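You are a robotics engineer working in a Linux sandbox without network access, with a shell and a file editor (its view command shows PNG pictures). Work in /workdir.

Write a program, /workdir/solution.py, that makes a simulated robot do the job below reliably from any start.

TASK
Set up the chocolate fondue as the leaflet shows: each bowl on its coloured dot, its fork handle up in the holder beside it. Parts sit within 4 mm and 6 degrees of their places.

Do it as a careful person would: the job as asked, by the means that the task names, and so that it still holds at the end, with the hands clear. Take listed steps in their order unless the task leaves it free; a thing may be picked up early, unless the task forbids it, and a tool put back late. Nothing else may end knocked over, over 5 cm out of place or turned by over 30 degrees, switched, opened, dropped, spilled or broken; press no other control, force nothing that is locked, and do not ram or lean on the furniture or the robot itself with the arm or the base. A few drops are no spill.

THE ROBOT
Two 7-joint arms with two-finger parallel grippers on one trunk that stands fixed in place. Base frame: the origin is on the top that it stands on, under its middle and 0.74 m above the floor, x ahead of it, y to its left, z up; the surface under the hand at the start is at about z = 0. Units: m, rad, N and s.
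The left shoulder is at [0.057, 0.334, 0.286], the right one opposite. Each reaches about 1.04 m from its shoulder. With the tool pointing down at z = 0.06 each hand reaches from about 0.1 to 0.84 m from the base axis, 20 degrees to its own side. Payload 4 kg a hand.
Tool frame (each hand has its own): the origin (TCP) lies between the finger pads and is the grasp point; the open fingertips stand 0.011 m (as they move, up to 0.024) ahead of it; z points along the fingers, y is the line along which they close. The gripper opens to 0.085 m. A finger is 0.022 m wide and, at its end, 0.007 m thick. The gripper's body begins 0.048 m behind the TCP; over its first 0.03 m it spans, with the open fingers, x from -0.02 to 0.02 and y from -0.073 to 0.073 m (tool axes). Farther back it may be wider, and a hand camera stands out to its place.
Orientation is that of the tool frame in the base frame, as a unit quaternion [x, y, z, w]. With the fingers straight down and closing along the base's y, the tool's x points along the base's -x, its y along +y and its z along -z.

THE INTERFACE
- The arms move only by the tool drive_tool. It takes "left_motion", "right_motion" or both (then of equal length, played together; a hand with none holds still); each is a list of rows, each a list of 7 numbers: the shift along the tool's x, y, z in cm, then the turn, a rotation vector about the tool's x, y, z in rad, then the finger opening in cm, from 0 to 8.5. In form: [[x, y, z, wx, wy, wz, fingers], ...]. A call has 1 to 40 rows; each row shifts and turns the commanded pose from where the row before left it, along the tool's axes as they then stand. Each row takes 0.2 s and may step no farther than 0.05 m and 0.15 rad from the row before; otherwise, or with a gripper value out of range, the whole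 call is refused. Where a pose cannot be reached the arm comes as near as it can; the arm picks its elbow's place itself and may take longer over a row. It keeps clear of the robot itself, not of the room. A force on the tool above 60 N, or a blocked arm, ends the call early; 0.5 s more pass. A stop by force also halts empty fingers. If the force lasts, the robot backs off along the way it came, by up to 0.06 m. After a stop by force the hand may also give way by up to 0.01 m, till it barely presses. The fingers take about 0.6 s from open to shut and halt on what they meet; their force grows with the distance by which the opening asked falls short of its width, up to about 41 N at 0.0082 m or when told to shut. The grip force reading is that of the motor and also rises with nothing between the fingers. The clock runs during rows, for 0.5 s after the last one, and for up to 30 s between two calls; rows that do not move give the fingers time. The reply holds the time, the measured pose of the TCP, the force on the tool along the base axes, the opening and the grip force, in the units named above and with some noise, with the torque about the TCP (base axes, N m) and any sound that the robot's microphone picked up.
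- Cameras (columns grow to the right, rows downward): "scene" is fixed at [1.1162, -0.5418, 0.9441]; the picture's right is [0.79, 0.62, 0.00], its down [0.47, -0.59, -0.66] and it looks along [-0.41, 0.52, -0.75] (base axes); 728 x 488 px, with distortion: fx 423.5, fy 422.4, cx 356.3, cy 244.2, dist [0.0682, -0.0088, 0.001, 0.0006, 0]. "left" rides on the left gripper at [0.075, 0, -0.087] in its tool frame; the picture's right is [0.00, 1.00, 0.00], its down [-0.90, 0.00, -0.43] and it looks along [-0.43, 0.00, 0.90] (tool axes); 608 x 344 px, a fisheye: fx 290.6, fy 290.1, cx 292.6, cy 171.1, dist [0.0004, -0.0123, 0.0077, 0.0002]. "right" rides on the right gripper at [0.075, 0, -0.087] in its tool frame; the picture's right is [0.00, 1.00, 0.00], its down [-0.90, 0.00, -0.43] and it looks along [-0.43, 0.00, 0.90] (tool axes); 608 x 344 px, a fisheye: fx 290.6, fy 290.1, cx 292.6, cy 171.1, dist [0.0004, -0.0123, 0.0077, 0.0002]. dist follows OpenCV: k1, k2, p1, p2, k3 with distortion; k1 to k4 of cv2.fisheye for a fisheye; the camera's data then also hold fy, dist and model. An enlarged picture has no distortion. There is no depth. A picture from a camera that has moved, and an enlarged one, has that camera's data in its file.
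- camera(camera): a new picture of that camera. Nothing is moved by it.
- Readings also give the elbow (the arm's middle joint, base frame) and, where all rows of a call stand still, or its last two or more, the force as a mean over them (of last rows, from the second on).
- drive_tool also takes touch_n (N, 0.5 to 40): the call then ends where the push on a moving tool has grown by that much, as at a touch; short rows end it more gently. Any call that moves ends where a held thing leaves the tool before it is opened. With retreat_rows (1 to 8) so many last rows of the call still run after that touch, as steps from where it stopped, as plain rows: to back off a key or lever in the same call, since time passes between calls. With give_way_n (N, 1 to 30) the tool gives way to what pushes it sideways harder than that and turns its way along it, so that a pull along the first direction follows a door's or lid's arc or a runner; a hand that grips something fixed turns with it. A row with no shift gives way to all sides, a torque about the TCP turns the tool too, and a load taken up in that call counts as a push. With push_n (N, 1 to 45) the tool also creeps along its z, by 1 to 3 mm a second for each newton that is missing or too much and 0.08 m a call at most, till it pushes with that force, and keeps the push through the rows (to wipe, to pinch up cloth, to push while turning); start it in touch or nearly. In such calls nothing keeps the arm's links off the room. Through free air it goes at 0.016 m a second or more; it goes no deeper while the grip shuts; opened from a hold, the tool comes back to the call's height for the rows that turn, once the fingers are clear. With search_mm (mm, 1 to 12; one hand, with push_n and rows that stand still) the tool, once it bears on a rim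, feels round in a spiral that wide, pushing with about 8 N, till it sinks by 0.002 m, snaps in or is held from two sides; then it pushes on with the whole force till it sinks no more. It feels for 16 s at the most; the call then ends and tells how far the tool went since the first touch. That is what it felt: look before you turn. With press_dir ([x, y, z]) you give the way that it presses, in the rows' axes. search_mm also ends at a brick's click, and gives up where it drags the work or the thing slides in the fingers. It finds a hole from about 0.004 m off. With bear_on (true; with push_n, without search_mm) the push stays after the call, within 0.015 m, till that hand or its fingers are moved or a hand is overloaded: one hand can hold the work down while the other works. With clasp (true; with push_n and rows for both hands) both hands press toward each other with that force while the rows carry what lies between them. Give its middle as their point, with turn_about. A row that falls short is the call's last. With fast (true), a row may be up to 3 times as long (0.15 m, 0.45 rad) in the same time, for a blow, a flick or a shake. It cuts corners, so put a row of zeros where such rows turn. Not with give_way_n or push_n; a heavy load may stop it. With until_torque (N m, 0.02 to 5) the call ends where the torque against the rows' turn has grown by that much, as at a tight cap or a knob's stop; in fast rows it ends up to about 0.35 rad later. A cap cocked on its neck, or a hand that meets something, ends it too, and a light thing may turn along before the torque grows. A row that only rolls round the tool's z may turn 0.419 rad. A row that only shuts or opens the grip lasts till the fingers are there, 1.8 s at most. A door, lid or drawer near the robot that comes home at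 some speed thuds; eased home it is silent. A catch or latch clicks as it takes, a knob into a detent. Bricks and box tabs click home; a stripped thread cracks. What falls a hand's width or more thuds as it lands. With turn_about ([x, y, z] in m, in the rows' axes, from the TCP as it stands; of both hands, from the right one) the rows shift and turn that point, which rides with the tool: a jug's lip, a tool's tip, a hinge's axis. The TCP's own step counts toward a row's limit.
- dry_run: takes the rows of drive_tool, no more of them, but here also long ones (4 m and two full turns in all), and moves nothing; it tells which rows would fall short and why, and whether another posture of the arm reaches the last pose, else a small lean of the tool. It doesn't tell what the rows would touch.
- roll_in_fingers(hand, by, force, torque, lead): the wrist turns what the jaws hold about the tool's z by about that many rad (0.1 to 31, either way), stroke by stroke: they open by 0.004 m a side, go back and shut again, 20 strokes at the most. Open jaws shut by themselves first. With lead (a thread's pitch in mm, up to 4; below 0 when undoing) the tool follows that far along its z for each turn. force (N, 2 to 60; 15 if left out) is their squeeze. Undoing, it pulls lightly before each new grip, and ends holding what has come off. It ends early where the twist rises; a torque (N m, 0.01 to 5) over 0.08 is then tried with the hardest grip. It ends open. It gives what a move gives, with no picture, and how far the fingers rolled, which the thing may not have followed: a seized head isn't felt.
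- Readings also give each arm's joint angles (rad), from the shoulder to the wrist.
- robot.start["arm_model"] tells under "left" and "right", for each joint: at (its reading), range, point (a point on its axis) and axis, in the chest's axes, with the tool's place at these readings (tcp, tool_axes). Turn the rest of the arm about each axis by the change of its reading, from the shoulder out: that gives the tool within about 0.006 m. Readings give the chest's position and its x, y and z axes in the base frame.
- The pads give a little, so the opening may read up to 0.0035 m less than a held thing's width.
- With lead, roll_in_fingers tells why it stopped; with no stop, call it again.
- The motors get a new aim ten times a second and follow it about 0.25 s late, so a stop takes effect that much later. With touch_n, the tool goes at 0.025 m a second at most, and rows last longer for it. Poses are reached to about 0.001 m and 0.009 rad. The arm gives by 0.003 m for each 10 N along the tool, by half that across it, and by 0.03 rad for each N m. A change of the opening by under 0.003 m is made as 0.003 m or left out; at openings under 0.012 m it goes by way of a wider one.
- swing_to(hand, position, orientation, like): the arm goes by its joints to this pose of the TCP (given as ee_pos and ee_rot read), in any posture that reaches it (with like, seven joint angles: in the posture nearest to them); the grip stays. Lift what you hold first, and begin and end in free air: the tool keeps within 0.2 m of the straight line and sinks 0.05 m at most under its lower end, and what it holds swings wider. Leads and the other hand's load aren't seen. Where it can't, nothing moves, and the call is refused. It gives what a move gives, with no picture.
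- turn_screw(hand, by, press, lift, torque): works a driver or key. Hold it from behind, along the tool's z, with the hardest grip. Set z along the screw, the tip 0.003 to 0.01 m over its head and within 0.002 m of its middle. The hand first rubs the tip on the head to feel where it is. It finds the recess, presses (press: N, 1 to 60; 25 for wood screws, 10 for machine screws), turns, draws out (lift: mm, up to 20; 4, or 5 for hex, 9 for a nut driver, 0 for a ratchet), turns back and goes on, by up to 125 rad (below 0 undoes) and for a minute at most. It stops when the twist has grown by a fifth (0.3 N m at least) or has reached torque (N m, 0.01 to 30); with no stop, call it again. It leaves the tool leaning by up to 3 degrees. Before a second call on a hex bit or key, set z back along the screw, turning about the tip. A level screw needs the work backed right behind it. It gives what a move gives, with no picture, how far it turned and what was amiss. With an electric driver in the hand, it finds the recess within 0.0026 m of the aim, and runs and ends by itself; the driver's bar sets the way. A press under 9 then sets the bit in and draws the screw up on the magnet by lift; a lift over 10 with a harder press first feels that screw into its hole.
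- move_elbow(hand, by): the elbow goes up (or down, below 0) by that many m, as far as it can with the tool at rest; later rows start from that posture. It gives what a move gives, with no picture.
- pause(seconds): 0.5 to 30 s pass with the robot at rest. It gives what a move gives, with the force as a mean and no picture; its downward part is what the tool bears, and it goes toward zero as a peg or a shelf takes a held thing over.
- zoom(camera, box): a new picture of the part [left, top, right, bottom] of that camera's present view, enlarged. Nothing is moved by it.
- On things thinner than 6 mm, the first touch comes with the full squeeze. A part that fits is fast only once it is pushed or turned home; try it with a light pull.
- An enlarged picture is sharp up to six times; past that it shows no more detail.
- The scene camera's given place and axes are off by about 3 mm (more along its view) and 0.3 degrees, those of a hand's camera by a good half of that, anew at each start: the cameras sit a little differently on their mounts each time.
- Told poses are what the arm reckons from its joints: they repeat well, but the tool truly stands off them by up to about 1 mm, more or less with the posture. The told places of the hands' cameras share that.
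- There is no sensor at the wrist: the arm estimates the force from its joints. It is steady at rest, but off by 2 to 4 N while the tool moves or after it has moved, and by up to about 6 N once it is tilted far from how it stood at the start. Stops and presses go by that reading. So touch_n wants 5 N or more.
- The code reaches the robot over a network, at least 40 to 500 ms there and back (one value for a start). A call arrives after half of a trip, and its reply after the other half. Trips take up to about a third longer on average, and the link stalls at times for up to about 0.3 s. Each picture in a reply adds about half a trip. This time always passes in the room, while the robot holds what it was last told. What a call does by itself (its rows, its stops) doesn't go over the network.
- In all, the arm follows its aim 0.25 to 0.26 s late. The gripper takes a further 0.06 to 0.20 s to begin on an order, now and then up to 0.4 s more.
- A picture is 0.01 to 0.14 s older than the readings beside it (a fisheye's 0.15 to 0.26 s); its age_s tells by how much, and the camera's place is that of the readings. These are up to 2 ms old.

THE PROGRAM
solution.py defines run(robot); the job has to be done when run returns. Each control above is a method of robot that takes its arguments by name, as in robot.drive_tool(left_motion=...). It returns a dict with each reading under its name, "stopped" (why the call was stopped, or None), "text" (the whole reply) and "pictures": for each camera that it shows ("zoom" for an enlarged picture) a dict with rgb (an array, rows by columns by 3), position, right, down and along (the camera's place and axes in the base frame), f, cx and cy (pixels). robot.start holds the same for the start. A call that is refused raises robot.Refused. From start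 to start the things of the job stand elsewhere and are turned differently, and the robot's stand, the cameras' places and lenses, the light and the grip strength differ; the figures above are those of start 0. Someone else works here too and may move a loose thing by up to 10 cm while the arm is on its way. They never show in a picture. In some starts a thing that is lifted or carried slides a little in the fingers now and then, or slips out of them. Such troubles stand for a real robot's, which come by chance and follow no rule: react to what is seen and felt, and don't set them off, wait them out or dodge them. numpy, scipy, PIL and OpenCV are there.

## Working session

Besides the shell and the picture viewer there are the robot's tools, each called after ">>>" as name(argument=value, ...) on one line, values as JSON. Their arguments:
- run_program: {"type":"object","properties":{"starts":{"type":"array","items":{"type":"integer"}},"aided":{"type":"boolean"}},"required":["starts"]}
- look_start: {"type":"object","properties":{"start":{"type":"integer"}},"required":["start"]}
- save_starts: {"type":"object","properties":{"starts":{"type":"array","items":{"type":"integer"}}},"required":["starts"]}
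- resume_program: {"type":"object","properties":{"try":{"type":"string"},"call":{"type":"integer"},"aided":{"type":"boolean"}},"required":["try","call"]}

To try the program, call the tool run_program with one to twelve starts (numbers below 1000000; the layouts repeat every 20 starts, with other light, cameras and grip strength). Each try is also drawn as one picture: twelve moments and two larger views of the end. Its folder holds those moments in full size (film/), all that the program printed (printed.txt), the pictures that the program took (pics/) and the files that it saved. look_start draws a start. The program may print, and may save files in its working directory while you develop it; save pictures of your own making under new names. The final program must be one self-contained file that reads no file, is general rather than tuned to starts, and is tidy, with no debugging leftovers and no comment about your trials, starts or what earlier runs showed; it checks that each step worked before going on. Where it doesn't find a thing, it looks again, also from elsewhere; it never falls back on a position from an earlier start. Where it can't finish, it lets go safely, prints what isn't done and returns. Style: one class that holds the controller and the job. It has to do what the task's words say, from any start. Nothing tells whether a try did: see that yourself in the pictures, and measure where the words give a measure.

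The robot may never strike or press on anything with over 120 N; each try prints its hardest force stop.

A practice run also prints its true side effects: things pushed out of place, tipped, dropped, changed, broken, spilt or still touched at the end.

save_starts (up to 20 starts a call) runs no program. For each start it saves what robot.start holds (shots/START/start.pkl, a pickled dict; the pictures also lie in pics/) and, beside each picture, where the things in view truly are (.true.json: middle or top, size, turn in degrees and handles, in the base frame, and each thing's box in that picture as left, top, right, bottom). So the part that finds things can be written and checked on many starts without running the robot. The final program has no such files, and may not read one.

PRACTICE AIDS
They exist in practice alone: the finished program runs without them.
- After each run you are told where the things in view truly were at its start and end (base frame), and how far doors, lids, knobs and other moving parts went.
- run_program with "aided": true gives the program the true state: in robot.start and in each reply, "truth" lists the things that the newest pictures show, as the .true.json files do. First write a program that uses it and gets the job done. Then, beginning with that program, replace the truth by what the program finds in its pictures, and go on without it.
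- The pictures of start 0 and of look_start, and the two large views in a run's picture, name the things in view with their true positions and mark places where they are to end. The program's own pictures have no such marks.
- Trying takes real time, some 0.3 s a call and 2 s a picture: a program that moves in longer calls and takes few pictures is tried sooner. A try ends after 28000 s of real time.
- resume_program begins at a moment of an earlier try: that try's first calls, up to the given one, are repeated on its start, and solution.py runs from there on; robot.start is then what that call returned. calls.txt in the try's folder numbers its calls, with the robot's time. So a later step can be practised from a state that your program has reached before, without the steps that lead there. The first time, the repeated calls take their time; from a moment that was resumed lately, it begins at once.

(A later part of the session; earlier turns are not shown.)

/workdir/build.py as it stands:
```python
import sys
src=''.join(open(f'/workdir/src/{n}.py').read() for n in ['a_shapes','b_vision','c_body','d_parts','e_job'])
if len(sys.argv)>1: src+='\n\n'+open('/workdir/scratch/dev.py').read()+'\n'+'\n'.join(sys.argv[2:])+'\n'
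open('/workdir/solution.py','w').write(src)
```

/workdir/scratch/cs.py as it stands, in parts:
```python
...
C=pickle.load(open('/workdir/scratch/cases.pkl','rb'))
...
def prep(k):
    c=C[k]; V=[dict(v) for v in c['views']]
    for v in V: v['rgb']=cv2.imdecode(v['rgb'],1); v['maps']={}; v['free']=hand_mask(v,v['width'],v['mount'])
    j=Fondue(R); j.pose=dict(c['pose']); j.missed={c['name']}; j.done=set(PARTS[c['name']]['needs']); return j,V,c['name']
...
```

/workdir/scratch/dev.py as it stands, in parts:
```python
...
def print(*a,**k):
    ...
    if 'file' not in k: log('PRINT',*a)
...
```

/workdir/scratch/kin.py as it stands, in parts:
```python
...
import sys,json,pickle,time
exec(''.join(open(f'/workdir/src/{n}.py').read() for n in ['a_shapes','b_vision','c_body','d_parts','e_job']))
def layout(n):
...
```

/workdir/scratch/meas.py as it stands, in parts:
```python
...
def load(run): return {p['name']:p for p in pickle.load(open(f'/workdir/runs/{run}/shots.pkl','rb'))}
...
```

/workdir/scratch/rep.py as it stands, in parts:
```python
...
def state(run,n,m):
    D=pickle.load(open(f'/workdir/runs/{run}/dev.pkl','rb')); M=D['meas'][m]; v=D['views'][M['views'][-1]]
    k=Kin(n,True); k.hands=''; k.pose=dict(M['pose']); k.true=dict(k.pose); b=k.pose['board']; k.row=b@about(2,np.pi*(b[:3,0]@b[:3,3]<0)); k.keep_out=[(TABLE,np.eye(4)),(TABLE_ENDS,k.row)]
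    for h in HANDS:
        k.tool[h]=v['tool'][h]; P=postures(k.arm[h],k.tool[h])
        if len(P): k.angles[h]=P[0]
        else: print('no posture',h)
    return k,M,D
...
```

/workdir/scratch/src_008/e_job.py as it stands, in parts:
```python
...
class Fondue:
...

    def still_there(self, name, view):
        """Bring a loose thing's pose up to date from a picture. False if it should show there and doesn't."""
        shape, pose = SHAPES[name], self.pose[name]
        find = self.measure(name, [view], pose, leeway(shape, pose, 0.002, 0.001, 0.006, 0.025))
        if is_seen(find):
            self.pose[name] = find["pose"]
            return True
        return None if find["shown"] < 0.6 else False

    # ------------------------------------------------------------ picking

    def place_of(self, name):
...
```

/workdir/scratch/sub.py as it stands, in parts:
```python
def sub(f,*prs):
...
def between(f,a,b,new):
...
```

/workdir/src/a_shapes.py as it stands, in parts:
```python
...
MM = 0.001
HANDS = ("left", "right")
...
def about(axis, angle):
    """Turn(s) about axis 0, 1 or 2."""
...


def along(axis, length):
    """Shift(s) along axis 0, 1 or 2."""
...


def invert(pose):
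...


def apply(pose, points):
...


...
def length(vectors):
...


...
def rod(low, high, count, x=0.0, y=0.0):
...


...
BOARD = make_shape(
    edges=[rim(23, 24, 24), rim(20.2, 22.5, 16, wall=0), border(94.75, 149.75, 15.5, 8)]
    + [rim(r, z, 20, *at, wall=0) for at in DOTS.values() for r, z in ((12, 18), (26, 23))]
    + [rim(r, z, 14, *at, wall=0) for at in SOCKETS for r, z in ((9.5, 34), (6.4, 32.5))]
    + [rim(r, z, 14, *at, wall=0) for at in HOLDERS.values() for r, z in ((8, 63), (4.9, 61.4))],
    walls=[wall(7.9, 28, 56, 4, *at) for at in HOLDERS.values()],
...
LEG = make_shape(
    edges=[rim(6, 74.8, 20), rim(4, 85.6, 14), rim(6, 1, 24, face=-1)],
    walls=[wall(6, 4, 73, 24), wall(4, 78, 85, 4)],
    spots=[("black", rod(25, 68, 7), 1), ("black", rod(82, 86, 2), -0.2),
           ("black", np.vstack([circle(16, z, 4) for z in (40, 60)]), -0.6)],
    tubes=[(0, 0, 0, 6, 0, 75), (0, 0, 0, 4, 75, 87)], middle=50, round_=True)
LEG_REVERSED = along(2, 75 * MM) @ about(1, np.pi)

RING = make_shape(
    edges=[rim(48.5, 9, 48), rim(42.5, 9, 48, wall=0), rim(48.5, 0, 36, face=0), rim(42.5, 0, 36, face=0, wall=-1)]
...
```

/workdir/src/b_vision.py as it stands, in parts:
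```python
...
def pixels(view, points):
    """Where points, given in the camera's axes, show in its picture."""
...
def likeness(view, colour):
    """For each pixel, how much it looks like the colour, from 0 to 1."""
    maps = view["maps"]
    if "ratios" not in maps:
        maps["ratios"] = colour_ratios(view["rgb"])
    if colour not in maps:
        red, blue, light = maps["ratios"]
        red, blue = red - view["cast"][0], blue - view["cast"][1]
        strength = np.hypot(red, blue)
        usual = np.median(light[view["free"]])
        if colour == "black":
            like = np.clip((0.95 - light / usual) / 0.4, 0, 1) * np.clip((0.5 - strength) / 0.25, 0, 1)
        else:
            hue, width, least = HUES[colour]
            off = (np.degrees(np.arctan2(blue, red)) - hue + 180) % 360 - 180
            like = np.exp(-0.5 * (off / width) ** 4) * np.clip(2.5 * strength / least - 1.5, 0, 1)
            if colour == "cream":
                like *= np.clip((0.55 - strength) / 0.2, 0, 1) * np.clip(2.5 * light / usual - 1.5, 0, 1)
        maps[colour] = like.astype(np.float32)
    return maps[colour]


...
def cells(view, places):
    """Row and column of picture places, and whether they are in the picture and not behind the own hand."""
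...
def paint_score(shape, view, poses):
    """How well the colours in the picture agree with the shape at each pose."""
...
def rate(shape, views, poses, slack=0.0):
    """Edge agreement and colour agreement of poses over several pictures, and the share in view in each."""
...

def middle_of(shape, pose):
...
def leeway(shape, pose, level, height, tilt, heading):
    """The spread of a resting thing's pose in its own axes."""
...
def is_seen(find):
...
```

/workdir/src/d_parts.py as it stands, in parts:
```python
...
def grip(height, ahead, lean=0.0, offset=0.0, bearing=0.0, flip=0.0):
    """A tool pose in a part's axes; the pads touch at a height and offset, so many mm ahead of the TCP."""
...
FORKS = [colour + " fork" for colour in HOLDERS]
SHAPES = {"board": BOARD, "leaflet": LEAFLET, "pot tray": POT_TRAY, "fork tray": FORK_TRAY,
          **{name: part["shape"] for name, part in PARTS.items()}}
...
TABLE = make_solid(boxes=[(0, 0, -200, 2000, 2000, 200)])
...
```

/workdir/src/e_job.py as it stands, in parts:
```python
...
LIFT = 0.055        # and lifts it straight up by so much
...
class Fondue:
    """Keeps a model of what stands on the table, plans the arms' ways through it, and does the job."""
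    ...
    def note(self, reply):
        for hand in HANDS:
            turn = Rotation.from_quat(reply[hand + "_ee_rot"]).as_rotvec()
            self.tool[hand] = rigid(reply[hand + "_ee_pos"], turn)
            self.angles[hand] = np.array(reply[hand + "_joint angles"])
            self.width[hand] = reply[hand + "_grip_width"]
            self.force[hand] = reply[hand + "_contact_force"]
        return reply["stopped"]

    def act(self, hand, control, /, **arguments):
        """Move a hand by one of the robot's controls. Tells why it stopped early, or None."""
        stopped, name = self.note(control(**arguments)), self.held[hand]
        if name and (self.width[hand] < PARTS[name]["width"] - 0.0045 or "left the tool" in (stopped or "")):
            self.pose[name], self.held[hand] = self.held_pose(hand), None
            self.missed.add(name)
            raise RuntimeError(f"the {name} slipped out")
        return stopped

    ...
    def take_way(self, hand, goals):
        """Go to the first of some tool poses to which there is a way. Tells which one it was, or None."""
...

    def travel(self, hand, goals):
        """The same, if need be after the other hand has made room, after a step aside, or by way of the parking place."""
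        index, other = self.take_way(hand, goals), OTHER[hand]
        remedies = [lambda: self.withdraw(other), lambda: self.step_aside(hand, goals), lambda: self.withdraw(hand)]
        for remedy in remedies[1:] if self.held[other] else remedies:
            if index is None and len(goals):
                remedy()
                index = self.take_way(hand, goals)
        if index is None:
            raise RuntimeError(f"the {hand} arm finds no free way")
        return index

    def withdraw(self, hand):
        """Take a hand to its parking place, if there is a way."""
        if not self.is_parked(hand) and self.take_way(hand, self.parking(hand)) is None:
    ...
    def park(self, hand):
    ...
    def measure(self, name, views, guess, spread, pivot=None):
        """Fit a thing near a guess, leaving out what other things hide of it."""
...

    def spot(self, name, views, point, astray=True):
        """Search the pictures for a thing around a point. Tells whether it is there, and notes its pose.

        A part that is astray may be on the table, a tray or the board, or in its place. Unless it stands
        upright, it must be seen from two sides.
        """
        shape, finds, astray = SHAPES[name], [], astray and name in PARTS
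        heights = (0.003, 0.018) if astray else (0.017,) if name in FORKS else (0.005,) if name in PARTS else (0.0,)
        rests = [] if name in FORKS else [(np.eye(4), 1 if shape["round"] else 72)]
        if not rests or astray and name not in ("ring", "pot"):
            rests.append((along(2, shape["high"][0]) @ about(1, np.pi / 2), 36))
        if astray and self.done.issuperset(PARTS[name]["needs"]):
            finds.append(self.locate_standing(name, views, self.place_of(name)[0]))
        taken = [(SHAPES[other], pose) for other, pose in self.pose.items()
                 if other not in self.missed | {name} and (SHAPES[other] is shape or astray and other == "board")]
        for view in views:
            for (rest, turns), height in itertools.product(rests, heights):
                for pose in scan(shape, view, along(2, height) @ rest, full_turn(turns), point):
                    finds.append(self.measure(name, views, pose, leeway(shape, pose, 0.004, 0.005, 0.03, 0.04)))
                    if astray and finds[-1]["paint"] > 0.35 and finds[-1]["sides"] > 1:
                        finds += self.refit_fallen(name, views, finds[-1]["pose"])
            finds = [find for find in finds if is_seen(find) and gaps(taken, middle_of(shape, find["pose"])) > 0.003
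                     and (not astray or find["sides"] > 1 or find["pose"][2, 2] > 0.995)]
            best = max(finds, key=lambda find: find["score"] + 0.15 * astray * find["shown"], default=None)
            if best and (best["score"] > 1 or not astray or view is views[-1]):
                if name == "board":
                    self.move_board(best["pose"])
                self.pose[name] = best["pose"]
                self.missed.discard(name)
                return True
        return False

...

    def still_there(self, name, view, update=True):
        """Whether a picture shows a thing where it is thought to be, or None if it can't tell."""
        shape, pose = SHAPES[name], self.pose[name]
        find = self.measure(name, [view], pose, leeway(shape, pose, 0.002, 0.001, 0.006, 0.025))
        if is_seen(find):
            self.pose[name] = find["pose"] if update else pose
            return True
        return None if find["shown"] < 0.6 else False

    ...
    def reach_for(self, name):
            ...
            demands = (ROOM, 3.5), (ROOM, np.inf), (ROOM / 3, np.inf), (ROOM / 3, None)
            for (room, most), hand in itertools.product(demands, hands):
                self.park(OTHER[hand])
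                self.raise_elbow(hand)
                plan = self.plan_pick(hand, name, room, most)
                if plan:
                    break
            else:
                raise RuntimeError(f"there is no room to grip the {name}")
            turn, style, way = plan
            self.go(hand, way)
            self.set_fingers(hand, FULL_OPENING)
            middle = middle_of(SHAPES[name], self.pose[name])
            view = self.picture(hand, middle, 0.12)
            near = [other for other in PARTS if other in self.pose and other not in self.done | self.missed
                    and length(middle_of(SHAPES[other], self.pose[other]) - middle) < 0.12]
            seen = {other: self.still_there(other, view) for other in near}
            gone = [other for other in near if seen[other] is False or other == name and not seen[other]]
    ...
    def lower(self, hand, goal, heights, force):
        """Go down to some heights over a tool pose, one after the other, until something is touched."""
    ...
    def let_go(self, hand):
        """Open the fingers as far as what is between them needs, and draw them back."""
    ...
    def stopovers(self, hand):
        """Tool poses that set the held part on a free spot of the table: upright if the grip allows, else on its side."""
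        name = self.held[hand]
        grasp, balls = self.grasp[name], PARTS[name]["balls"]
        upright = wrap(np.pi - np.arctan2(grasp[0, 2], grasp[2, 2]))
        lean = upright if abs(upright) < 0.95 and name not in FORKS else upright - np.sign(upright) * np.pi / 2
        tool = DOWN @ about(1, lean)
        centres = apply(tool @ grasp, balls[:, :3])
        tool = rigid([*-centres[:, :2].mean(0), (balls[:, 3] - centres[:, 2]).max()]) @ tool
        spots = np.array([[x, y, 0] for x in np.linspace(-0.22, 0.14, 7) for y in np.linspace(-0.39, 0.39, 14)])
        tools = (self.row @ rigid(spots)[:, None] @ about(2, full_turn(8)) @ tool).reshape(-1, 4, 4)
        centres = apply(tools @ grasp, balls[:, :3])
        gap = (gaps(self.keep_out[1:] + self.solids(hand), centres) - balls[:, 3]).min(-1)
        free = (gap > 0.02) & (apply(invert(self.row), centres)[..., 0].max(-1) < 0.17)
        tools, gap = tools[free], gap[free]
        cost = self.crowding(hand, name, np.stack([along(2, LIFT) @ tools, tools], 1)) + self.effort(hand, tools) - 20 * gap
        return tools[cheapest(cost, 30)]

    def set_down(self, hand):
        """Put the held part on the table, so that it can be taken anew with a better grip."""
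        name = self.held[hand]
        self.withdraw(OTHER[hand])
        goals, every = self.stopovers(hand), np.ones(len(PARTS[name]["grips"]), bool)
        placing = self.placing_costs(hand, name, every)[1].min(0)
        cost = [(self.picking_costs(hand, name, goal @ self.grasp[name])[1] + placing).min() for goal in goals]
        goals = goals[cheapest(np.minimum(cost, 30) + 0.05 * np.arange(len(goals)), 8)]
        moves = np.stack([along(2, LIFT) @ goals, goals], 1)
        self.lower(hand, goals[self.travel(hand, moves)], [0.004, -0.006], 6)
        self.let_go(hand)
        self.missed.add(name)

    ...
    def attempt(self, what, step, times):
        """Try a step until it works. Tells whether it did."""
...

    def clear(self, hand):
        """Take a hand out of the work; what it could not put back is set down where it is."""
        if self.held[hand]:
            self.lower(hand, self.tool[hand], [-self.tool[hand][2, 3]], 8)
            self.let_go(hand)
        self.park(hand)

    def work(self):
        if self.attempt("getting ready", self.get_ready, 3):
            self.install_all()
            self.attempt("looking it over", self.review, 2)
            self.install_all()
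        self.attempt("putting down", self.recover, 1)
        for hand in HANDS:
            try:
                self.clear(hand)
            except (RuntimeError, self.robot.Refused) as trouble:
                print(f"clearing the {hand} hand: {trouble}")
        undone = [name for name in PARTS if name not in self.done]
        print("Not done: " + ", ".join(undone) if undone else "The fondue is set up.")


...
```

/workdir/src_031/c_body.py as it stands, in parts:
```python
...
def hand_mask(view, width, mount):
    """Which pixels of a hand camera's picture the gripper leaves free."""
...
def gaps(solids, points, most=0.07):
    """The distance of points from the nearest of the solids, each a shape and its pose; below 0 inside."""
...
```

```bash
cd /workdir/scratch && cp -r ../src ../src_033 && cat sub.py && cat > ed.py <<'E'
from sub import *
sub('e_job','''    def travel(self, hand, goals):
        """The same, if need be after the other hand has made room, after a step aside, or by way of the parking place."""''',
'''    def seek_way(self, hand, goals):
        """The same, if need be after the other hand has made room, after a step aside, or by way of the parking place."""''')
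sub('e_job','''                index = self.take_way(hand, goals)
        if index is None:
''','''                index = self.take_way(hand, goals)
        return index

    def travel(self, hand, goals):
        index = self.seek_way(hand, goals)
        if index is None:
''')
sub('e_job','''    def spot(self, name, views, point, astray=True):
        """Search the pictures for a thing around a point. Tells whether it is there, and notes its pose.

        A part that is astray may be on the table, a tray or the board, or in its place. Unless it stands
        upright, it must be seen from two sides.
        """
''','''    def is_likely(self, name, find, astray):
        """Whether a find can be trusted and isn't a like part seen again. A fallen part must show from two sides."""
        shape, upward = SHAPES[name], find["pose"][2, 2]
        middle = middle_of(shape, find["pose"])
        alike = [(shape, self.pose[other]) for other in self.pose.keys() - self.missed - {name} if SHAPES[other] is shape]
        if not is_seen(find) or gaps(alike, middle) < (0.025 if upward > 0.7 else 0.003):
            return False
        return not astray or gaps([(BOARD, self.pose["board"])], middle) > 0.003 and (find["sides"] > 1 or upward > 0.995)

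    def spot(self, name, views, point, astray=True):
        """Search the pictures for a thing around a point. Tells whether it is there, and notes its pose.

        A part that is astray may be on the table, a tray or the board, or in its place.
        """
''')
sub('e_job','''        taken = [(SHAPES[other], pose) for other, pose in self.pose.items()
                 if other not in self.missed | {name} and (SHAPES[other] is shape or astray and other == "board")]
''','')
sub('e_job','''            finds = [find for find in finds if is_seen(find) and gaps(taken, middle_of(shape, find["pose"])) > 0.003
                     and (not astray or find["sides"] > 1 or find["pose"][2, 2] > 0.995)]
''','''            finds = [find for find in finds if self.is_likely(name, find, astray)]
''')
sub('e_job','''    def still_there(self, name, view, update=True):
        """Whether a picture shows a thing where it is thought to be, or None if it can't tell."""
        shape, pose = SHAPES[name], self.pose[name]
        find = self.measure(name, [view], pose, leeway(shape, pose, 0.002, 0.001, 0.006, 0.025))
        if is_seen(find):
            self.pose[name] = find["pose"] if update else pose
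            return True
''','''    def still_there(self, name, view):
        """Whether a picture shows a thing where it is thought to be, or None if it can't tell.

        A lying leg is judged by its outline alone, since the ground may be as dark as it is.
        """
        shape, pose = SHAPES[name], self.pose[name]
        find = self.measure(name, [view], pose, leeway(shape, pose, 0.002, 0.001, 0.006, 0.025))
        if is_seen(dict(find, paint=1) if shape is LEG and pose[2, 2] < 0.7 else find):
            self.pose[name] = find["pose"]
            return True
''')
sub('e_job','''            else:
                raise RuntimeError(f"there is no room to grip the {name}")''','''            else:
                self.missed.add(name)
                raise RuntimeError(f"there is no room to grip the {name}")''')
sub('e_job','''        """Tool poses that set the held part on a free spot of the table: upright if the grip allows, else on its side."""''',
'''        """Tool poses that set the held part on a free spot of the table: upright if the grip suits that, else on its side."""''')
sub('e_job','''        lean = upright if abs(upright) < 0.95 and name not in FORKS else upright - np.sign(upright) * np.pi / 2
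''','''        slender = SHAPES[name]["high"][2] > 0.08
        lean = upright if abs(upright) < (0.55 if slender else 0.95) else upright - np.sign(upright) * np.pi / 2
''')
sub('e_job','''        """Put the held part on the table, so that it can be taken anew with a better grip."""''',
'''        """Put the held part on the table, to be taken anew with a better grip; with no way there, straight down."""''')
sub('e_job','''        moves = np.stack([along(2, LIFT) @ goals, goals], 1)
        self.lower(hand, goals[self.travel(hand, moves)], [0.004, -0.006], 6)
''','''        self.seek_way(hand, np.stack([along(2, LIFT) @ goals, goals], 1))
        self.lower(hand, self.tool[hand], [0.004 - LIFT, -self.tool[hand][2, 3]], 7)
''')
sub('e_job','''    def clear(self, hand):
        """Take a hand out of the work; what it could not put back is set down where it is."""
        if self.held[hand]:
            self.lower(hand, self.tool[hand], [-self.tool[hand][2, 3]], 8)
            self.let_go(hand)
        self.park(hand)

''','')
sub('e_job','''        self.attempt("putting down", self.recover, 1)
        for hand in HANDS:
            try:
                self.clear(hand)
            except (RuntimeError, self.robot.Refused) as trouble:
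                print(f"clearing the {hand} hand: {trouble}")
''','''        for hand in HANDS:
            self.attempt(f"clearing the {hand} hand", lambda: self.park(hand), 3)
''')
E
python3 ed.py && grep -n "still_there" ../src/*.py && OMP_NUM_THREADS=1 python3 cs.py leg
```

```text
def sub(f,*prs):
    f='/workdir/src/'+f+'.py' if '/' not in f else f
    s=open(f).read()
    for a,b in zip(prs[::2],prs[1::2]):
        assert s.count(a)==1,(s.count(a),a)
        s=s.replace(a,b)
    open(f,'w').write(s)
def between(f,a,b,new):
    f='/workdir/src/'+f+'.py'; s=open(f).read(); i=s.index(a); j=s.index(b,i+1) if b else len(s); open(f,'w').write(s[:i]+new+s[j:])
../src/e_job.py:447:    def still_there(self, name, view):
../src/e_job.py:545:            seen = {other: self.still_there(other, view) for other in near}
032_start0:87 leg 1 True e0.77 p0.82 tilt 1 true 0 err [-0.  1. -1.] 9s 
032_start0:121 leg 3 True e0.84 p0.81 tilt 0 true 0 err [ 0.  1. -1.] 13s 
032_start14:80 leg 1 True e0.72 p0.43 tilt 90 true 90 err [ 0. -0. -1.] 30s *
032_start14:136 leg 3 True e0.73 p0.81 tilt 1 true 0 err [1. 0. 0.] 14s 
032_start19:293 leg 1 True e0.73 p0.46 tilt 90 true 90 err [-1. -1. -1.] 21s *
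032_start23:112 leg 1 True e0.76 p0.78 tilt 0 true 0 err [ 1.  2. -1.] 11s 
032_start23:139 leg 2 True e0.72 p0.68 tilt 96 true 96 err [-0.  1. -1.] 20s *
032_start4:111 leg 1 True e0.76 p0.75 tilt 1 true 0 err [ 0.  0. -4.] 13s 
032_start4:146 leg 3 True e0.77 p0.87 tilt 1 true 0 err [0. 1. 1.] 10s 
032_start9:81 leg 1 True e0.75 p0.90 tilt 0 true 0 err [ 1.  0. -1.] 16s 
032_start9:110 leg 2 True e0.79 p0.70 tilt 0 true 0 err [ 0.  1. -0.] 8s 
032_start9:138 leg 3 True e0.75 p0.62 tilt 91 true 90 err [-0. -0. -2.] 29s *
032_start19:356 leg 1 False e0.58 p0.68 tilt 90 true 90 err [-6. -9. -6.] 16s *
033_start1:85 leg 1 True e0.71 p0.43 tilt 90 true 90 err [0. 1. 0.] 20s *
033_start1:169 leg 2 True e0.65 p0.62 tilt 91 true 97 err [-1.  1.  1.] 18s *
033_start1:351 leg 3 True e0.72 p0.62 tilt 91 true 90 err [-1. -0.  1.] 18s *
033_start11:84 leg 1 True e0.67 p0.61 tilt 2 true 0 err [-2. -1. -1.] 25s 
033_start11:187 leg 2 True e0.67 p0.64 tilt 90 true 90 err [-1. -2. -2.] 22s *
033_start11:287 leg 3 True e0.70 p0.60 tilt 78 true 104 err [-7. -8. -1.] 26s *
033_start11:459 leg 3 True e0.77 p0.69 tilt 90 true 90 err [ 1.  0. -1.] 10s *
033_start11:496 leg 3 True e0.81 p0.72 tilt 90 true 90 err [ 0.  0. -3.] 12s *
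033_start12:94 leg 1 True e0.73 p0.63 tilt 91 true 92 err [-0. -1. -2.] 21s *
033_start12:1813 leg 3 True e0.74 p0.40 tilt 106 true 107 err [ 2.  0. -3.] 20s *
033_start12:1975 leg 3 True e0.74 p0.62 tilt 107 true 108 err [ 2.  0. -3.] 17s *
033_start12:2037 leg 3 True e0.69 p0.52 tilt 90 true 90 err [ 2. -0. -1.] 16s *
033_start17:92 leg 1 True e0.78 p0.51 tilt 90 true 103 err [-2. 11. -5.] 20s *
033_start17:461 leg 2 True e0.67 p0.65 tilt 90 true 90 err [ 1.  1. -2.] 18s *
033_start17:540 leg 3 True e0.83 p0.47 tilt 90 true 90 err [ 0.  0. -2.] 12s *
033_start28:146 leg 1 True e0.72 p0.77 tilt 90 true 90 err [-1. -0. -1.] 12s *
033_start28:201 leg 2 True e0.62 p0.55 tilt 90 true 90 err [-0.  1. -2.] 25s *
033_start6:83 leg 1 True e0.71 p0.66 tilt 90 true 90 err [ 1.  0. -1.] 13s *
033_start6:188 leg 2 True e0.76 p0.61 tilt 84 true 85 err [-0. -1. -4.] 24s *
033_start6:298 leg 3 True e0.72 p0.65 tilt 90 true 90 err [ 1. -1.  1.] 22s *
```

```bash
cd /workdir/scratch && cat > ed.py <<'E'
from sub import *
sub('e_job','[0.004 - LIFT, -self.tool[hand][2, 3]], 7)','[-self.tool[hand][2, 3]], 8)')
E
python3 ed.py; cat > t.py <<'E'
from cs import *
def f(k):
    j,V,name=prep(k); sh=SHAPES[name]; pt=middle_of(sh,j.pose[name])*[1,1,0]+[0,0,.02]; ok=j.spot(name,V,pt); P=j.pose[name]
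    if not ok: return ''
    s=k+' tilt %.0f '%np.degrees(np.arccos(min(P[2,2],1)))
    for Q in (P,P@LEG_REVERSED)[:1+(P[2,2]<.7)]:
        s+=' |'
        for v in V:
            likeness(v,'black'); red,blue,light=v['maps']['ratios']; r,c,vis=cells(v,pixels(v,apply(invert(v['pose'])@Q,rod(79,84,3)*MM)))
            st=np.hypot(red-v['cast'][0],blue-v['cast'][1])[r,c]; s+=' s%.2f l%.2f'%(st.mean(),light[r,c].mean()/np.median(light[v['free']])) if vis.all() else ' ----- -----'
    return s
from multiprocessing import Pool
for s in Pool().imap(f,[k for k in C if 'leg' in C[k]['name']]): print(s)
E
OMP_NUM_THREADS=1 python3 t.py
```

```text
032_start0:87 tilt 1  | s0.16 l1.00 s0.04 l0.88
032_start0:121 tilt 0  | s0.04 l0.97 s0.06 l0.98
032_start14:80 tilt 90  | s0.03 l1.45 s0.03 l1.19 | s0.39 l0.93 s0.40 l0.77
032_start14:136 tilt 1  | s0.03 l1.00 s0.05 l0.94
032_start19:293 tilt 90  | s0.05 l1.60 s0.03 l1.20 | s0.51 l0.80 s0.50 l0.86
032_start23:112 tilt 0  | s0.02 l1.00 s0.04 l0.95
032_start23:139 tilt 96  | s0.05 l1.72 s0.05 l0.84 | s0.84 l0.62 s0.90 l0.58
032_start4:111 tilt 1  | s0.04 l0.99 s0.04 l1.61
032_start4:146 tilt 1  | s0.04 l1.48 s0.03 l1.09
032_start9:81 tilt 0  | s0.05 l0.90 s0.10 l1.20
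032_start9:110 tilt 0  | s0.03 l2.04 s0.07 l0.99
032_start9:138 tilt 91  | s0.05 l1.07 s0.04 l1.34 | s0.01 l1.11 s0.01 l1.20

033_start1:85 tilt 90  | s0.05 l1.21 s0.03 l1.60 | s0.37 l0.36 s0.39 l0.53
033_start1:169 tilt 91  | s0.07 l1.13 s0.02 l1.93 | s0.36 l0.64 s0.54 l0.72
033_start1:351 tilt 91  | s0.04 l1.37 s0.03 l1.40 | s0.32 l0.55 s0.34 l0.62
033_start11:84 tilt 2  | s0.04 l0.80 s0.05 l1.00
033_start11:187 tilt 90  | s0.03 l0.84 s0.05 l0.98 | s0.40 l0.87 s0.47 l0.68
033_start11:287 tilt 78  | s0.80 l0.34 s0.64 l0.46 | s0.04 l0.82 s0.10 l0.64
033_start11:459 tilt 90  | s0.03 l0.93 s0.04 l0.86 | s0.02 l0.98 s0.02 l0.92
033_start11:496 tilt 90  | s0.03 l0.97 s0.06 l1.31 | s0.01 l0.93 s0.00 l1.02
033_start12:94 tilt 91  | s0.05 l1.00 s0.03 l1.32 | s0.26 l1.27 s0.40 l0.99
033_start12:1813 tilt 106  | s0.03 l1.57 s0.04 l1.05 | s0.31 l0.61 s0.41 l0.64
033_start12:1975 tilt 107  | s0.06 l0.98 s0.03 l1.55 | s0.59 l0.89 s0.44 l0.75
033_start12:2037 tilt 90  | s0.03 l1.97 s0.03 l1.34 | s0.46 l0.47 s0.21 l0.84
033_start17:92 tilt 90  | s0.71 l0.43 s0.08 l0.54 | s0.05 l1.21 s0.05 l0.74
033_start17:461 tilt 90  | s0.03 l1.38 s0.03 l1.30 | s0.26 l0.90 s0.67 l0.49
033_start17:540 tilt 90  | s0.03 l1.49 s0.04 l1.62 | s0.46 l0.62 s0.57 l0.62
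033_start28:146 tilt 90  | s0.06 l1.03 s0.01 l1.45 | s0.57 l0.85 s0.68 l0.47
033_start28:201 tilt 90  | s0.06 l0.89 s0.12 l0.79 | s0.59 l0.91 s0.37 l0.83
033_start6:83 tilt 90  | s0.03 l1.24 s0.03 l0.78 | s0.36 l0.78 s0.46 l0.64
033_start6:188 tilt 84  | s0.03 l1.11 s0.09 l1.16 | s0.44 l0.74 s0.39 l0.74
033_start6:298 tilt 90  | s0.04 l1.08 s0.03 l1.45 | s0.34 l0.62 s0.39 l0.71
```

```bash
cd /workdir/scratch && cat > ed.py <<'E'
from sub import *
sub('a_shapes','''("black", rod(82, 86, 2), -0.2),
''','''("black", rod(82, 86, 2), -0.2), ("any", rod(79, 83, 2), -0.35),
''')
sub('b_vision','''        else:
            hue, width, least''','''        elif colour == "any":
            like = np.clip((strength - 0.17) / 0.15, 0, 1)
        else:
            hue, width, least''')
E
python3 ed.py; OMP_NUM_THREADS=1 python3 cs.py leg | cut -c1-80; cat > reg.py <<'E'
"""paint of recorded leg measures under the present model vs recorded; and re-spot of the first survey"""
from cs import *
def f(d):
    D=pickle.load(open(d+'/dev.pkl','rb')); cache={}
    def view(i):
        if i not in cache:
            v=cache[i]=dict(D['views'][i]); v['rgb']=cv2.imdecode(v['rgb'],1); v['maps']={}; v['free']=hand_mask(v,v['width'],v['mount'])
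        return cache[i]
    L=[m for m in D['meas'] if 'leg' in m['name']]; worst=[]
    for m in L:
        r=m['result']
        if r['edge']>.6 and r['paint']>.3 and m['views']!=L[0]['views']:
            p=rate(LEG,[view(i) for i in m['views']],r['pose'][None])[1][0]; worst.append((round(p,2),round(p-r['paint'],2)))
    j=Fondue(R); j.pose=dict(L[0]['pose']); V=[view(i) for i in L[0]['views']]; b=j.pose['board']; row=b@about(2,np.pi*(b[:3,0]@b[:3,3]<0)); pt=apply(row,np.array([[.07,-.33,.02]]))[0]
    ref=[m for m in D['meas'] if m['name']=='ring'][0]['pose']; out=[]
    for n in ('leg 1','leg 2','leg 3'):
        ok=j.spot(n,V,pt,False); out.append(round(1000*min([length(ref[o][:3,3]-j.pose[n][:3,3]) for o in ref if 'leg' in o]+[1]),1) if ok else ('MISS',n in ref))
    return d.split('/')[-1],out,min(worst),min(w[1] for w in worst)
from multiprocessing import Pool
for r in Pool().imap(f,sorted(glob.glob('/workdir/runs/03[01]_*'))): print(str(r).replace('np.float64',''))
E
OMP_NUM_THREADS=1 python3 reg.py
```

```text
032_start0:87 leg 1 True e0.77 p0.76 tilt 1 true 0 err [-0.  1. -1.] 10s 
032_start0:121 leg 3 True e0.84 p0.81 tilt 0 true 0 err [ 0.  1. -1.] 14s 
032_start14:80 leg 1 True e0.72 p0.43 tilt 90 true 90 err [ 0. -0. -1.] 33s *
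032_start14:136 leg 3 True e0.75 p0.82 tilt 1 true 0 err [ 1.  0. -0.] 15s 
032_start19:293 leg 1 True e0.73 p0.46 tilt 90 true 90 err [-1. -1. -1.] 22s *
032_start23:112 leg 1 True e0.76 p0.78 tilt 0 true 0 err [ 1.  2. -1.] 12s 
032_start23:139 leg 2 True e0.72 p0.68 tilt 96 true 96 err [-0.  1. -1.] 21s *
032_start4:111 leg 1 True e0.76 p0.75 tilt 1 true 0 err [ 0.  0. -4.] 10s 
032_start4:146 leg 3 True e0.77 p0.87 tilt 1 true 0 err [0. 1. 1.] 12s 
032_start9:81 leg 1 True e0.75 p0.89 tilt 0 true 0 err [ 1.  0. -1.] 16s 
032_start9:110 leg 2 True e0.79 p0.70 tilt 0 true 0 err [ 0.  1. -0.] 10s 
032_start9:138 leg 3 True e0.75 p0.62 tilt 91 true 90 err [-0. -0. -2.] 30s *
032_start19:356 leg 1 False e0.58 p0.33 tilt 90 true 90 err [-6. -9. -6.] 17s *
033_start1:85 leg 1 True e0.71 p0.43 tilt 90 true 90 err [0. 1. 0.] 19s *
033_start1:169 leg 2 True e0.65 p0.62 tilt 91 true 97 err [-1.  1.  0.] 20s *
033_start1:351 leg 3 True e0.72 p0.62 tilt 91 true 90 err [-1. -0.  1.] 19s *
033_start11:84 leg 1 True e0.67 p0.61 tilt 2 true 0 err [-2. -1. -1.] 17s 
033_start11:187 leg 2 True e0.67 p0.64 tilt 90 true 90 err [-1. -2. -2.] 21s *
033_start11:287 leg 3 True e0.73 p0.49 tilt 102 true 104 err [ 1. -0. -3.] 24s *
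033_start11:459 leg 3 True e0.77 p0.69 tilt 90 true 90 err [ 1.  0. -1.] 10s *
033_start11:496 leg 3 True e0.81 p0.72 tilt 90 true 90 err [ 0.  0. -3.] 12s *
033_start12:94 leg 1 True e0.73 p0.63 tilt 91 true 92 err [-0. -1. -2.] 19s *
033_start12:1813 leg 3 True e0.74 p0.40 tilt 106 true 107 err [ 2.  0. -3.] 16s 
033_start12:1975 leg 3 True e0.74 p0.62 tilt 107 true 108 err [ 2. -0. -2.] 17s 
033_start12:2037 leg 3 True e0.69 p0.53 tilt 90 true 90 err [ 2. -0. -1.] 14s *
033_start17:92 leg 1 True e0.74 p0.50 tilt 90 true 103 err [ 0.  0. -4.] 19s *
033_start17:461 leg 2 True e0.67 p0.65 tilt 90 true 90 err [ 1.  1. -2.] 18s *
033_start17:540 leg 3 True e0.83 p0.47 tilt 90 true 90 err [ 0.  0. -2.] 11s *
033_start28:146 leg 1 True e0.72 p0.77 tilt 90 true 90 err [-1. -0. -1.] 12s *
033_start28:201 leg 2 True e0.62 p0.55 tilt 90 true 90 err [-0.  1. -2.] 18s *
033_start6:83 leg 1 True e0.71 p0.63 tilt 90 true 90 err [ 1.  0. -1.] 14s *
033_start6:188 leg 2 True e0.76 p0.61 tilt 84 true 85 err [-0. -1. -4.] 21s *
033_start6:298 leg 3 True e0.72 p0.65 tilt 90 true 90 err [ 1. -1.  1.] 20s *
('030_start201', [(0.0), (0.1), (0.1)], ((0.33), (-0.17)), (-0.17))
('030_start206', [(0.1), (0.0), (0.2)], ((0.26), (-0.07)), (-0.1))
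('030_start209', [(0.0), (0.1), (0.0)], ((0.1), (-0.3)), (-0.32))
('030_start210', [(0.1), (0.4), (2.0)], ((0.23), (-0.17)), (-0.17))
('030_start212', [(0.0), (0.0), (0.5)], ((0.4), (-0.05)), (-0.17))
('030_start213', [(0.1), (2.4), (0.3)], ((0.13), (-0.17)), (-0.17))
('030_start214', [(0.0), (0.1), (0.1)], ((0.35), (-0.06)), (-0.17))
('030_start215', [(1.7), (0.0), (0.3)], ((0.23), (-0.17)), (-0.17))
('030_start216', [(0.0), (0.3), (0.1)], ((0.25), (-0.17)), (-0.17))
('030_start217', [(0.3), (0.0), (0.6)], ((0.34), (-0.13)), (-0.13))
('031_start23', [(0.1), (0.1), (0.2)], ((0.27), (-0.06)), (-0.18))
('031_start28', [(0.0), (0.1), (0.1)], ((0.37), (-0.08)), (-0.17))
('031_start300', [(0.2), (0.0), (0.3)], ((0.32), (-0.01)), (-0.1))
('031_start302', [(0.0), (0.1), (0.0)], ((0.42), (-0.08)), (-0.17))
('031_start307', [(0.0), (0.0), (1.6)], ((0.31), (0.0)), (-0.17))
('031_start311', [(0.0), (0.0), (0.0)], ((0.25), (-0.07)), (-0.17))
('031_start318', [(0.5), (0.0), (0.0)], ((0.31), (-0.17)), (-0.17))
('031_start319', [(0.4), (0.0), (0.0)], ((0.21), (-0.17)), (-0.17))
('031_start43', [(0.2), (0.1), (0.0)], ((0.41), (0.01)), (-0.26))
('031_start48', [(0.1), (0.1), (0.6)], ((0.41), (0.03)), (-0.14))
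```

```bash
cd /workdir/scratch && cat > ed.py <<'E'
from sub import *
sub('a_shapes',''' ("any", rod(79, 83, 2), -0.35),
''','''
''','''LEG_REVERSED = along(2, 75 * MM) @ about(1, np.pi)
''','''LEG_REVERSED = along(2, 75 * MM) @ about(1, np.pi)
LEG_PIN = dict(spots=[("any", rod(79, 83, 2) * MM, -0.15)])  # bare steel, which tells a lying leg's ends apart
''')
between('e_job','    def is_likely(','    def spot(','''    def merit(self, name, views, find, astray):
        """How far a find is to be trusted: not at all for a like part seen again, or a fallen one seen from one side."""
        shape, pose = SHAPES[name], find["pose"]
        middle, upward = middle_of(shape, pose), pose[2, 2]
        alike = [(shape, self.pose[other]) for other in self.pose.keys() - self.missed - {name} if SHAPES[other] is shape]
        if not is_seen(find) or gaps(alike, middle) < (0.025 if upward > 0.7 else 0.003):
            return 0
        if not astray:
            return find["score"]
        if gaps([(BOARD, self.pose["board"])], middle) < 0.003 or find["sides"] < 2 and upward < 0.995:
            return 0
        pin = np.mean([paint_score(LEG_PIN, view, pose[None]) for view in views]) if shape is LEG else 0
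        return find["score"] + 0.15 * find["shown"] + pin

''')
sub('e_job','''            finds = [find for find in finds if self.is_likely(name, find, astray)]
            best = max(finds, key=lambda find: find["score"] + 0.15 * astray * find["shown"], default=None)
''','''            merits = [self.merit(name, views, find, astray) for find in finds]
            best = finds[np.argmax(merits)] if any(merits) else None
''')
E
python3 ed.py; OMP_NUM_THREADS=1 python3 cs.py 03 | cut -c1-80 | awk '{print}' | tail -84 | grep -v "tilt [0-2] true 0"
```

```text
032_start0:160 pot False e0.13 p0.38 tilt 0 true 42 err [ 2. -4. 37.] 11s *
032_start0:658 red fork True e0.88 p0.79 tilt 90 true 87 err [ 2. -1.  2.] 5s *
032_start0:737 yellow fork True e0.77 p0.90 tilt 90 true 90 err [ 2. -0. -1.] 6s
032_start14:80 leg 1 True e0.72 p0.43 tilt 90 true 90 err [ 0. -0. -1.] 31s *
032_start14:240 red fork True e0.83 p0.79 tilt 90 true 90 err [ 1. -1. -1.] 6s *
032_start14:342 yellow fork True e0.75 p0.87 tilt 97 true 97 err [ 1. -1. -1.] 5
032_start19:75 tealight False e0.11 p0.00 tilt 0 true 149 err [ 4. 70. 45.] 5s *
032_start19:293 leg 1 True e0.73 p0.46 tilt 90 true 90 err [-1. -1. -1.] 22s *
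032_start19:538 yellow fork True e0.78 p0.86 tilt 90 true 90 err [ 2. -1. -1.] 6
032_start23:139 leg 2 True e0.72 p0.68 tilt 96 true 96 err [-0.  1. -1.] 21s *
032_start4:62 tealight True e0.85 p1.00 tilt 17 true 19 err [ 1. -1.  1.] 6s *
032_start4:226 red bowl True e0.76 p0.53 tilt 61 true 62 err [ 0. -1. -1.] 15s *
032_start4:526 blue bowl True e0.67 p0.96 tilt 17 true 17 err [ 1.  0. -2.] 8s *
032_start4:665 yellow fork True e0.82 p0.82 tilt 109 true 108 err [ 2.  0. -0.] 
032_start4:687 red fork True e0.84 p0.87 tilt 101 true 100 err [1. 1. 0.] 6s *
032_start9:138 leg 3 True e0.75 p0.62 tilt 91 true 90 err [-0. -0. -2.] 28s *
032_start9:170 red bowl True e0.78 p0.77 tilt 22 true 24 err [-0. -0. -2.] 8s *
032_start9:212 blue bowl True e0.75 p0.96 tilt 0 true 2 err [ 0. -0. -2.] 14s 
032_start9:243 red fork True e0.84 p0.89 tilt 90 true 90 err [ 2.  1. -1.] 5s *
032_start9:264 yellow fork True e0.80 p0.67 tilt 91 true 90 err [ 1. -1.  3.] 4s
032_start19:356 leg 1 False e0.58 p0.68 tilt 90 true 90 err [-6. -9. -6.] 15s *
033_start1:64 tealight True e0.84 p1.00 tilt 11 true 14 err [-1.  1.  1.] 4s *
033_start1:85 leg 1 True e0.71 p0.43 tilt 90 true 90 err [0. 1. 0.] 19s *
033_start1:169 leg 2 True e0.65 p0.62 tilt 91 true 97 err [-1.  1.  1.] 18s *
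033_start1:351 leg 3 True e0.72 p0.62 tilt 91 true 90 err [-1. -0.  1.] 19s *
033_start1:435 red bowl True e0.76 p0.81 tilt 9 true 11 err [-0.  1. -2.] 9s *
033_start11:59 tealight True e0.84 p1.00 tilt 12 true 10 err [ 1. -2.  3.] 5s *
033_start11:187 leg 2 True e0.67 p0.64 tilt 90 true 90 err [-1. -2. -2.] 20s *
033_start11:287 leg 3 True e0.74 p0.49 tilt 102 true 104 err [ 1. -0. -3.] 24s *
033_start11:459 leg 3 True e0.77 p0.69 tilt 90 true 90 err [ 1.  0. -1.] 9s *
033_start11:496 leg 3 True e0.81 p0.72 tilt 90 true 90 err [ 0.  0. -3.] 12s *
033_start11:592 blue bowl True e0.73 p0.94 tilt 40 true 40 err [ 0. -1. -1.] 8s 
033_start12:69 tealight True e0.84 p1.00 tilt 10 true 12 err [ 0. -0. -0.] 5s *
033_start12:94 leg 1 True e0.73 p0.63 tilt 91 true 92 err [-0. -1. -2.] 23s *
033_start12:1813 leg 3 True e0.74 p0.40 tilt 106 true 107 err [ 2.  0. -3.] 21s 
033_start12:1975 leg 3 True e0.74 p0.62 tilt 107 true 108 err [ 2.  0. -3.] 16s 
033_start12:2037 leg 3 True e0.69 p0.52 tilt 90 true 90 err [ 2. -0. -1.] 16s *
033_start12:2104 red bowl True e0.77 p0.69 tilt 37 true 37 err [ 2. -1.  1.] 17s
033_start12:2303 red bowl True e0.83 p0.74 tilt 13 true 12 err [ 1.  0. -1.] 10s
033_start17:64 tealight True e0.81 p1.00 tilt 6 true 9 err [-0. -0.  0.] 5s *
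033_start17:92 leg 1 True e0.74 p0.50 tilt 90 true 103 err [ 0.  0. -4.] 21s *
033_start17:461 leg 2 True e0.67 p0.65 tilt 90 true 90 err [ 1.  1. -2.] 18s *
033_start17:540 leg 3 True e0.83 p0.47 tilt 90 true 90 err [ 0.  0. -2.] 12s *
033_start17:618 blue bowl True e0.84 p1.00 tilt 11 true 11 err [ 0.  1. -3.] 11s
033_start28:71 tealight True e0.90 p1.00 tilt 25 true 24 err [-0.  0.  0.] 5s *
033_start28:115 tealight True e0.88 p1.00 tilt 22 true 21 err [-1.  0.  0.] 6s *
033_start28:146 leg 1 True e0.72 p0.77 tilt 90 true 90 err [-1. -0. -1.] 13s *
033_start28:201 leg 2 True e0.62 p0.55 tilt 90 true 90 err [-0.  1. -2.] 27s *
033_start28:611 red bowl True e0.67 p0.87 tilt 1 true 180 err [  2.   0. -12.] 2
033_start28:932 blue bowl True e0.78 p0.93 tilt 41 true 42 err [-0.  0. -2.] 11s
033_start6:83 leg 1 True e0.71 p0.66 tilt 90 true 90 err [ 1.  0. -1.] 15s *
033_start6:188 leg 2 True e0.76 p0.61 tilt 84 true 85 err [-0. -1. -4.] 27s *
033_start6:298 leg 3 True e0.72 p0.65 tilt 90 true 90 err [ 1. -1.  1.] 24s *
```

```bash
cd /workdir/scratch && cat > ed.py <<'E'
from sub import *
sub('e_job','''        if gaps([(BOARD, self.pose["board"])], middle) < 0.003 or find["sides"] < 2 and upward < 0.995:
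''','''        sunk = gaps([(TABLE, np.eye(4)), (BOARD, self.pose["board"])], middle) < 0.0015
        if sunk or find["sides"] < 2 and upward < 0.995:
''')
E
python3 ed.py; cd /workdir; OMP_NUM_THREADS=1 timeout 560 python3 scratch/kin.py | sed 's/top \[[^]]*\]//' | cut -c1-230; python3 build.py dev "QUIET=LATE=True; ONLY=['tealight','leg']; DROPS[:]=['leg 1','leg 2','leg 3']"
```

```text
23 board [0.4  0.08] llrrrllllll-128l-128l-105l-120 sw 3 sim 720s cpu 26s  ['The fondue is set up.'] []
28 board [0.4  0.09] llrrrllllll-127l-127l-104l-119 sw 6 sim 751s cpu 26s  ['The fondue is set up.'] []
0 board [ 0.55 -0.01] rrrrrrlllll-94l-79l-79l-94 sw 6 sim 734s cpu 18s  ['The fondue is set up.'] []
1 board [ 0.48 -0.01] rrrrrrlllll-98l-90l-83l-120 sw 6 sim 732s cpu 19s  ['The fondue is set up.'] []
2 board [0.5  0.04] rrrrrrlllll-100l-100l-92l-122 sw 3 sim 685s cpu 17s  ['The fondue is set up.'] []
4 board [0.5  0.04] rrrrrrlllll-103l-88l-73l-95 sw 6 sim 720s cpu 17s  ['The fondue is set up.'] []
5 board [ 0.47 -0.  ] rrrrrrlllll-102l-94l-79l-124 sw 6 sim 718s cpu 20s  ['The fondue is set up.'] ['strained left green fork None']
6 board [ 0.46 -0.  ] rrrrrrlllll-102l-94l-87l-109 sw 9 sim 744s cpu 21s  ['The fondue is set up.'] ['strained left green fork None']
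7 board [0.53 0.04] rrrrrrlllll-96l-96l-88l-110 sw 2 sim 702s cpu 18s  ['The fondue is set up.'] ['tight left None None']
9 board [ 0.58 -0.  ] rrrrrrlllll-88l-88l-88l-103 sw 3 sim 699s cpu 16s  ['The fondue is set up.'] []
10 board [ 0.47 -0.01] rrrrrrlllll-99l-91l-84l-106 sw 6 sim 710s cpu 20s  ['The fondue is set up.'] ['strained left green fork None']
11 board [ 0.57 -0.01] rrrrrrlllll-91l-84l-54l-84 sw 9 sim 759s cpu 16s  ['The fondue is set up.'] []
12 board [ 0.48 -0.01] rrrrrrlllll-98l-90l-75l-120 sw 6 sim 739s cpu 18s  ['The fondue is set up.'] []
13 board [ 0.58 -0.01] rrrrrrlllll-90l-90l-83l-105 sw 2 sim 698s cpu 15s  ['The fondue is set up.'] []
14 board [0.4  0.03] rrrrrrlllll-105l-98l-120l-112 sw 6 sim 709s cpu 18s  ['The fondue is set up.'] []
15 board [ 0.58 -0.01] rrrrrrlllll-90l-90l-83l-105 sw 4 sim 721s cpu 15s  ['The fondue is set up.'] []
16 board [ 0.48 -0.01] rrrrrrlllll-97l-89l-74l-119 sw 6 sim 721s cpu 18s  ['The fondue is set up.'] ['strained left green fork None']
17 board [0.51 0.04] rrrrrrlllll-99l-91l-69l-121 sw 6 sim 726s cpu 16s  ['The fondue is set up.'] []
18 board [ 0.58 -0.01] rrrrrrlllll-83l-83l-53l-105 sw 6 sim 742s cpu 20s  ['The fondue is set up.'] ['noway left None 6', 'noway left None 6', 'strained left None None']
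19 board [ 0.58 -0.01] rrrrrrlllll-90l-98l-83l-106 sw 3 sim 690s cpu 17s  ['The fondue is set up.'] []
```

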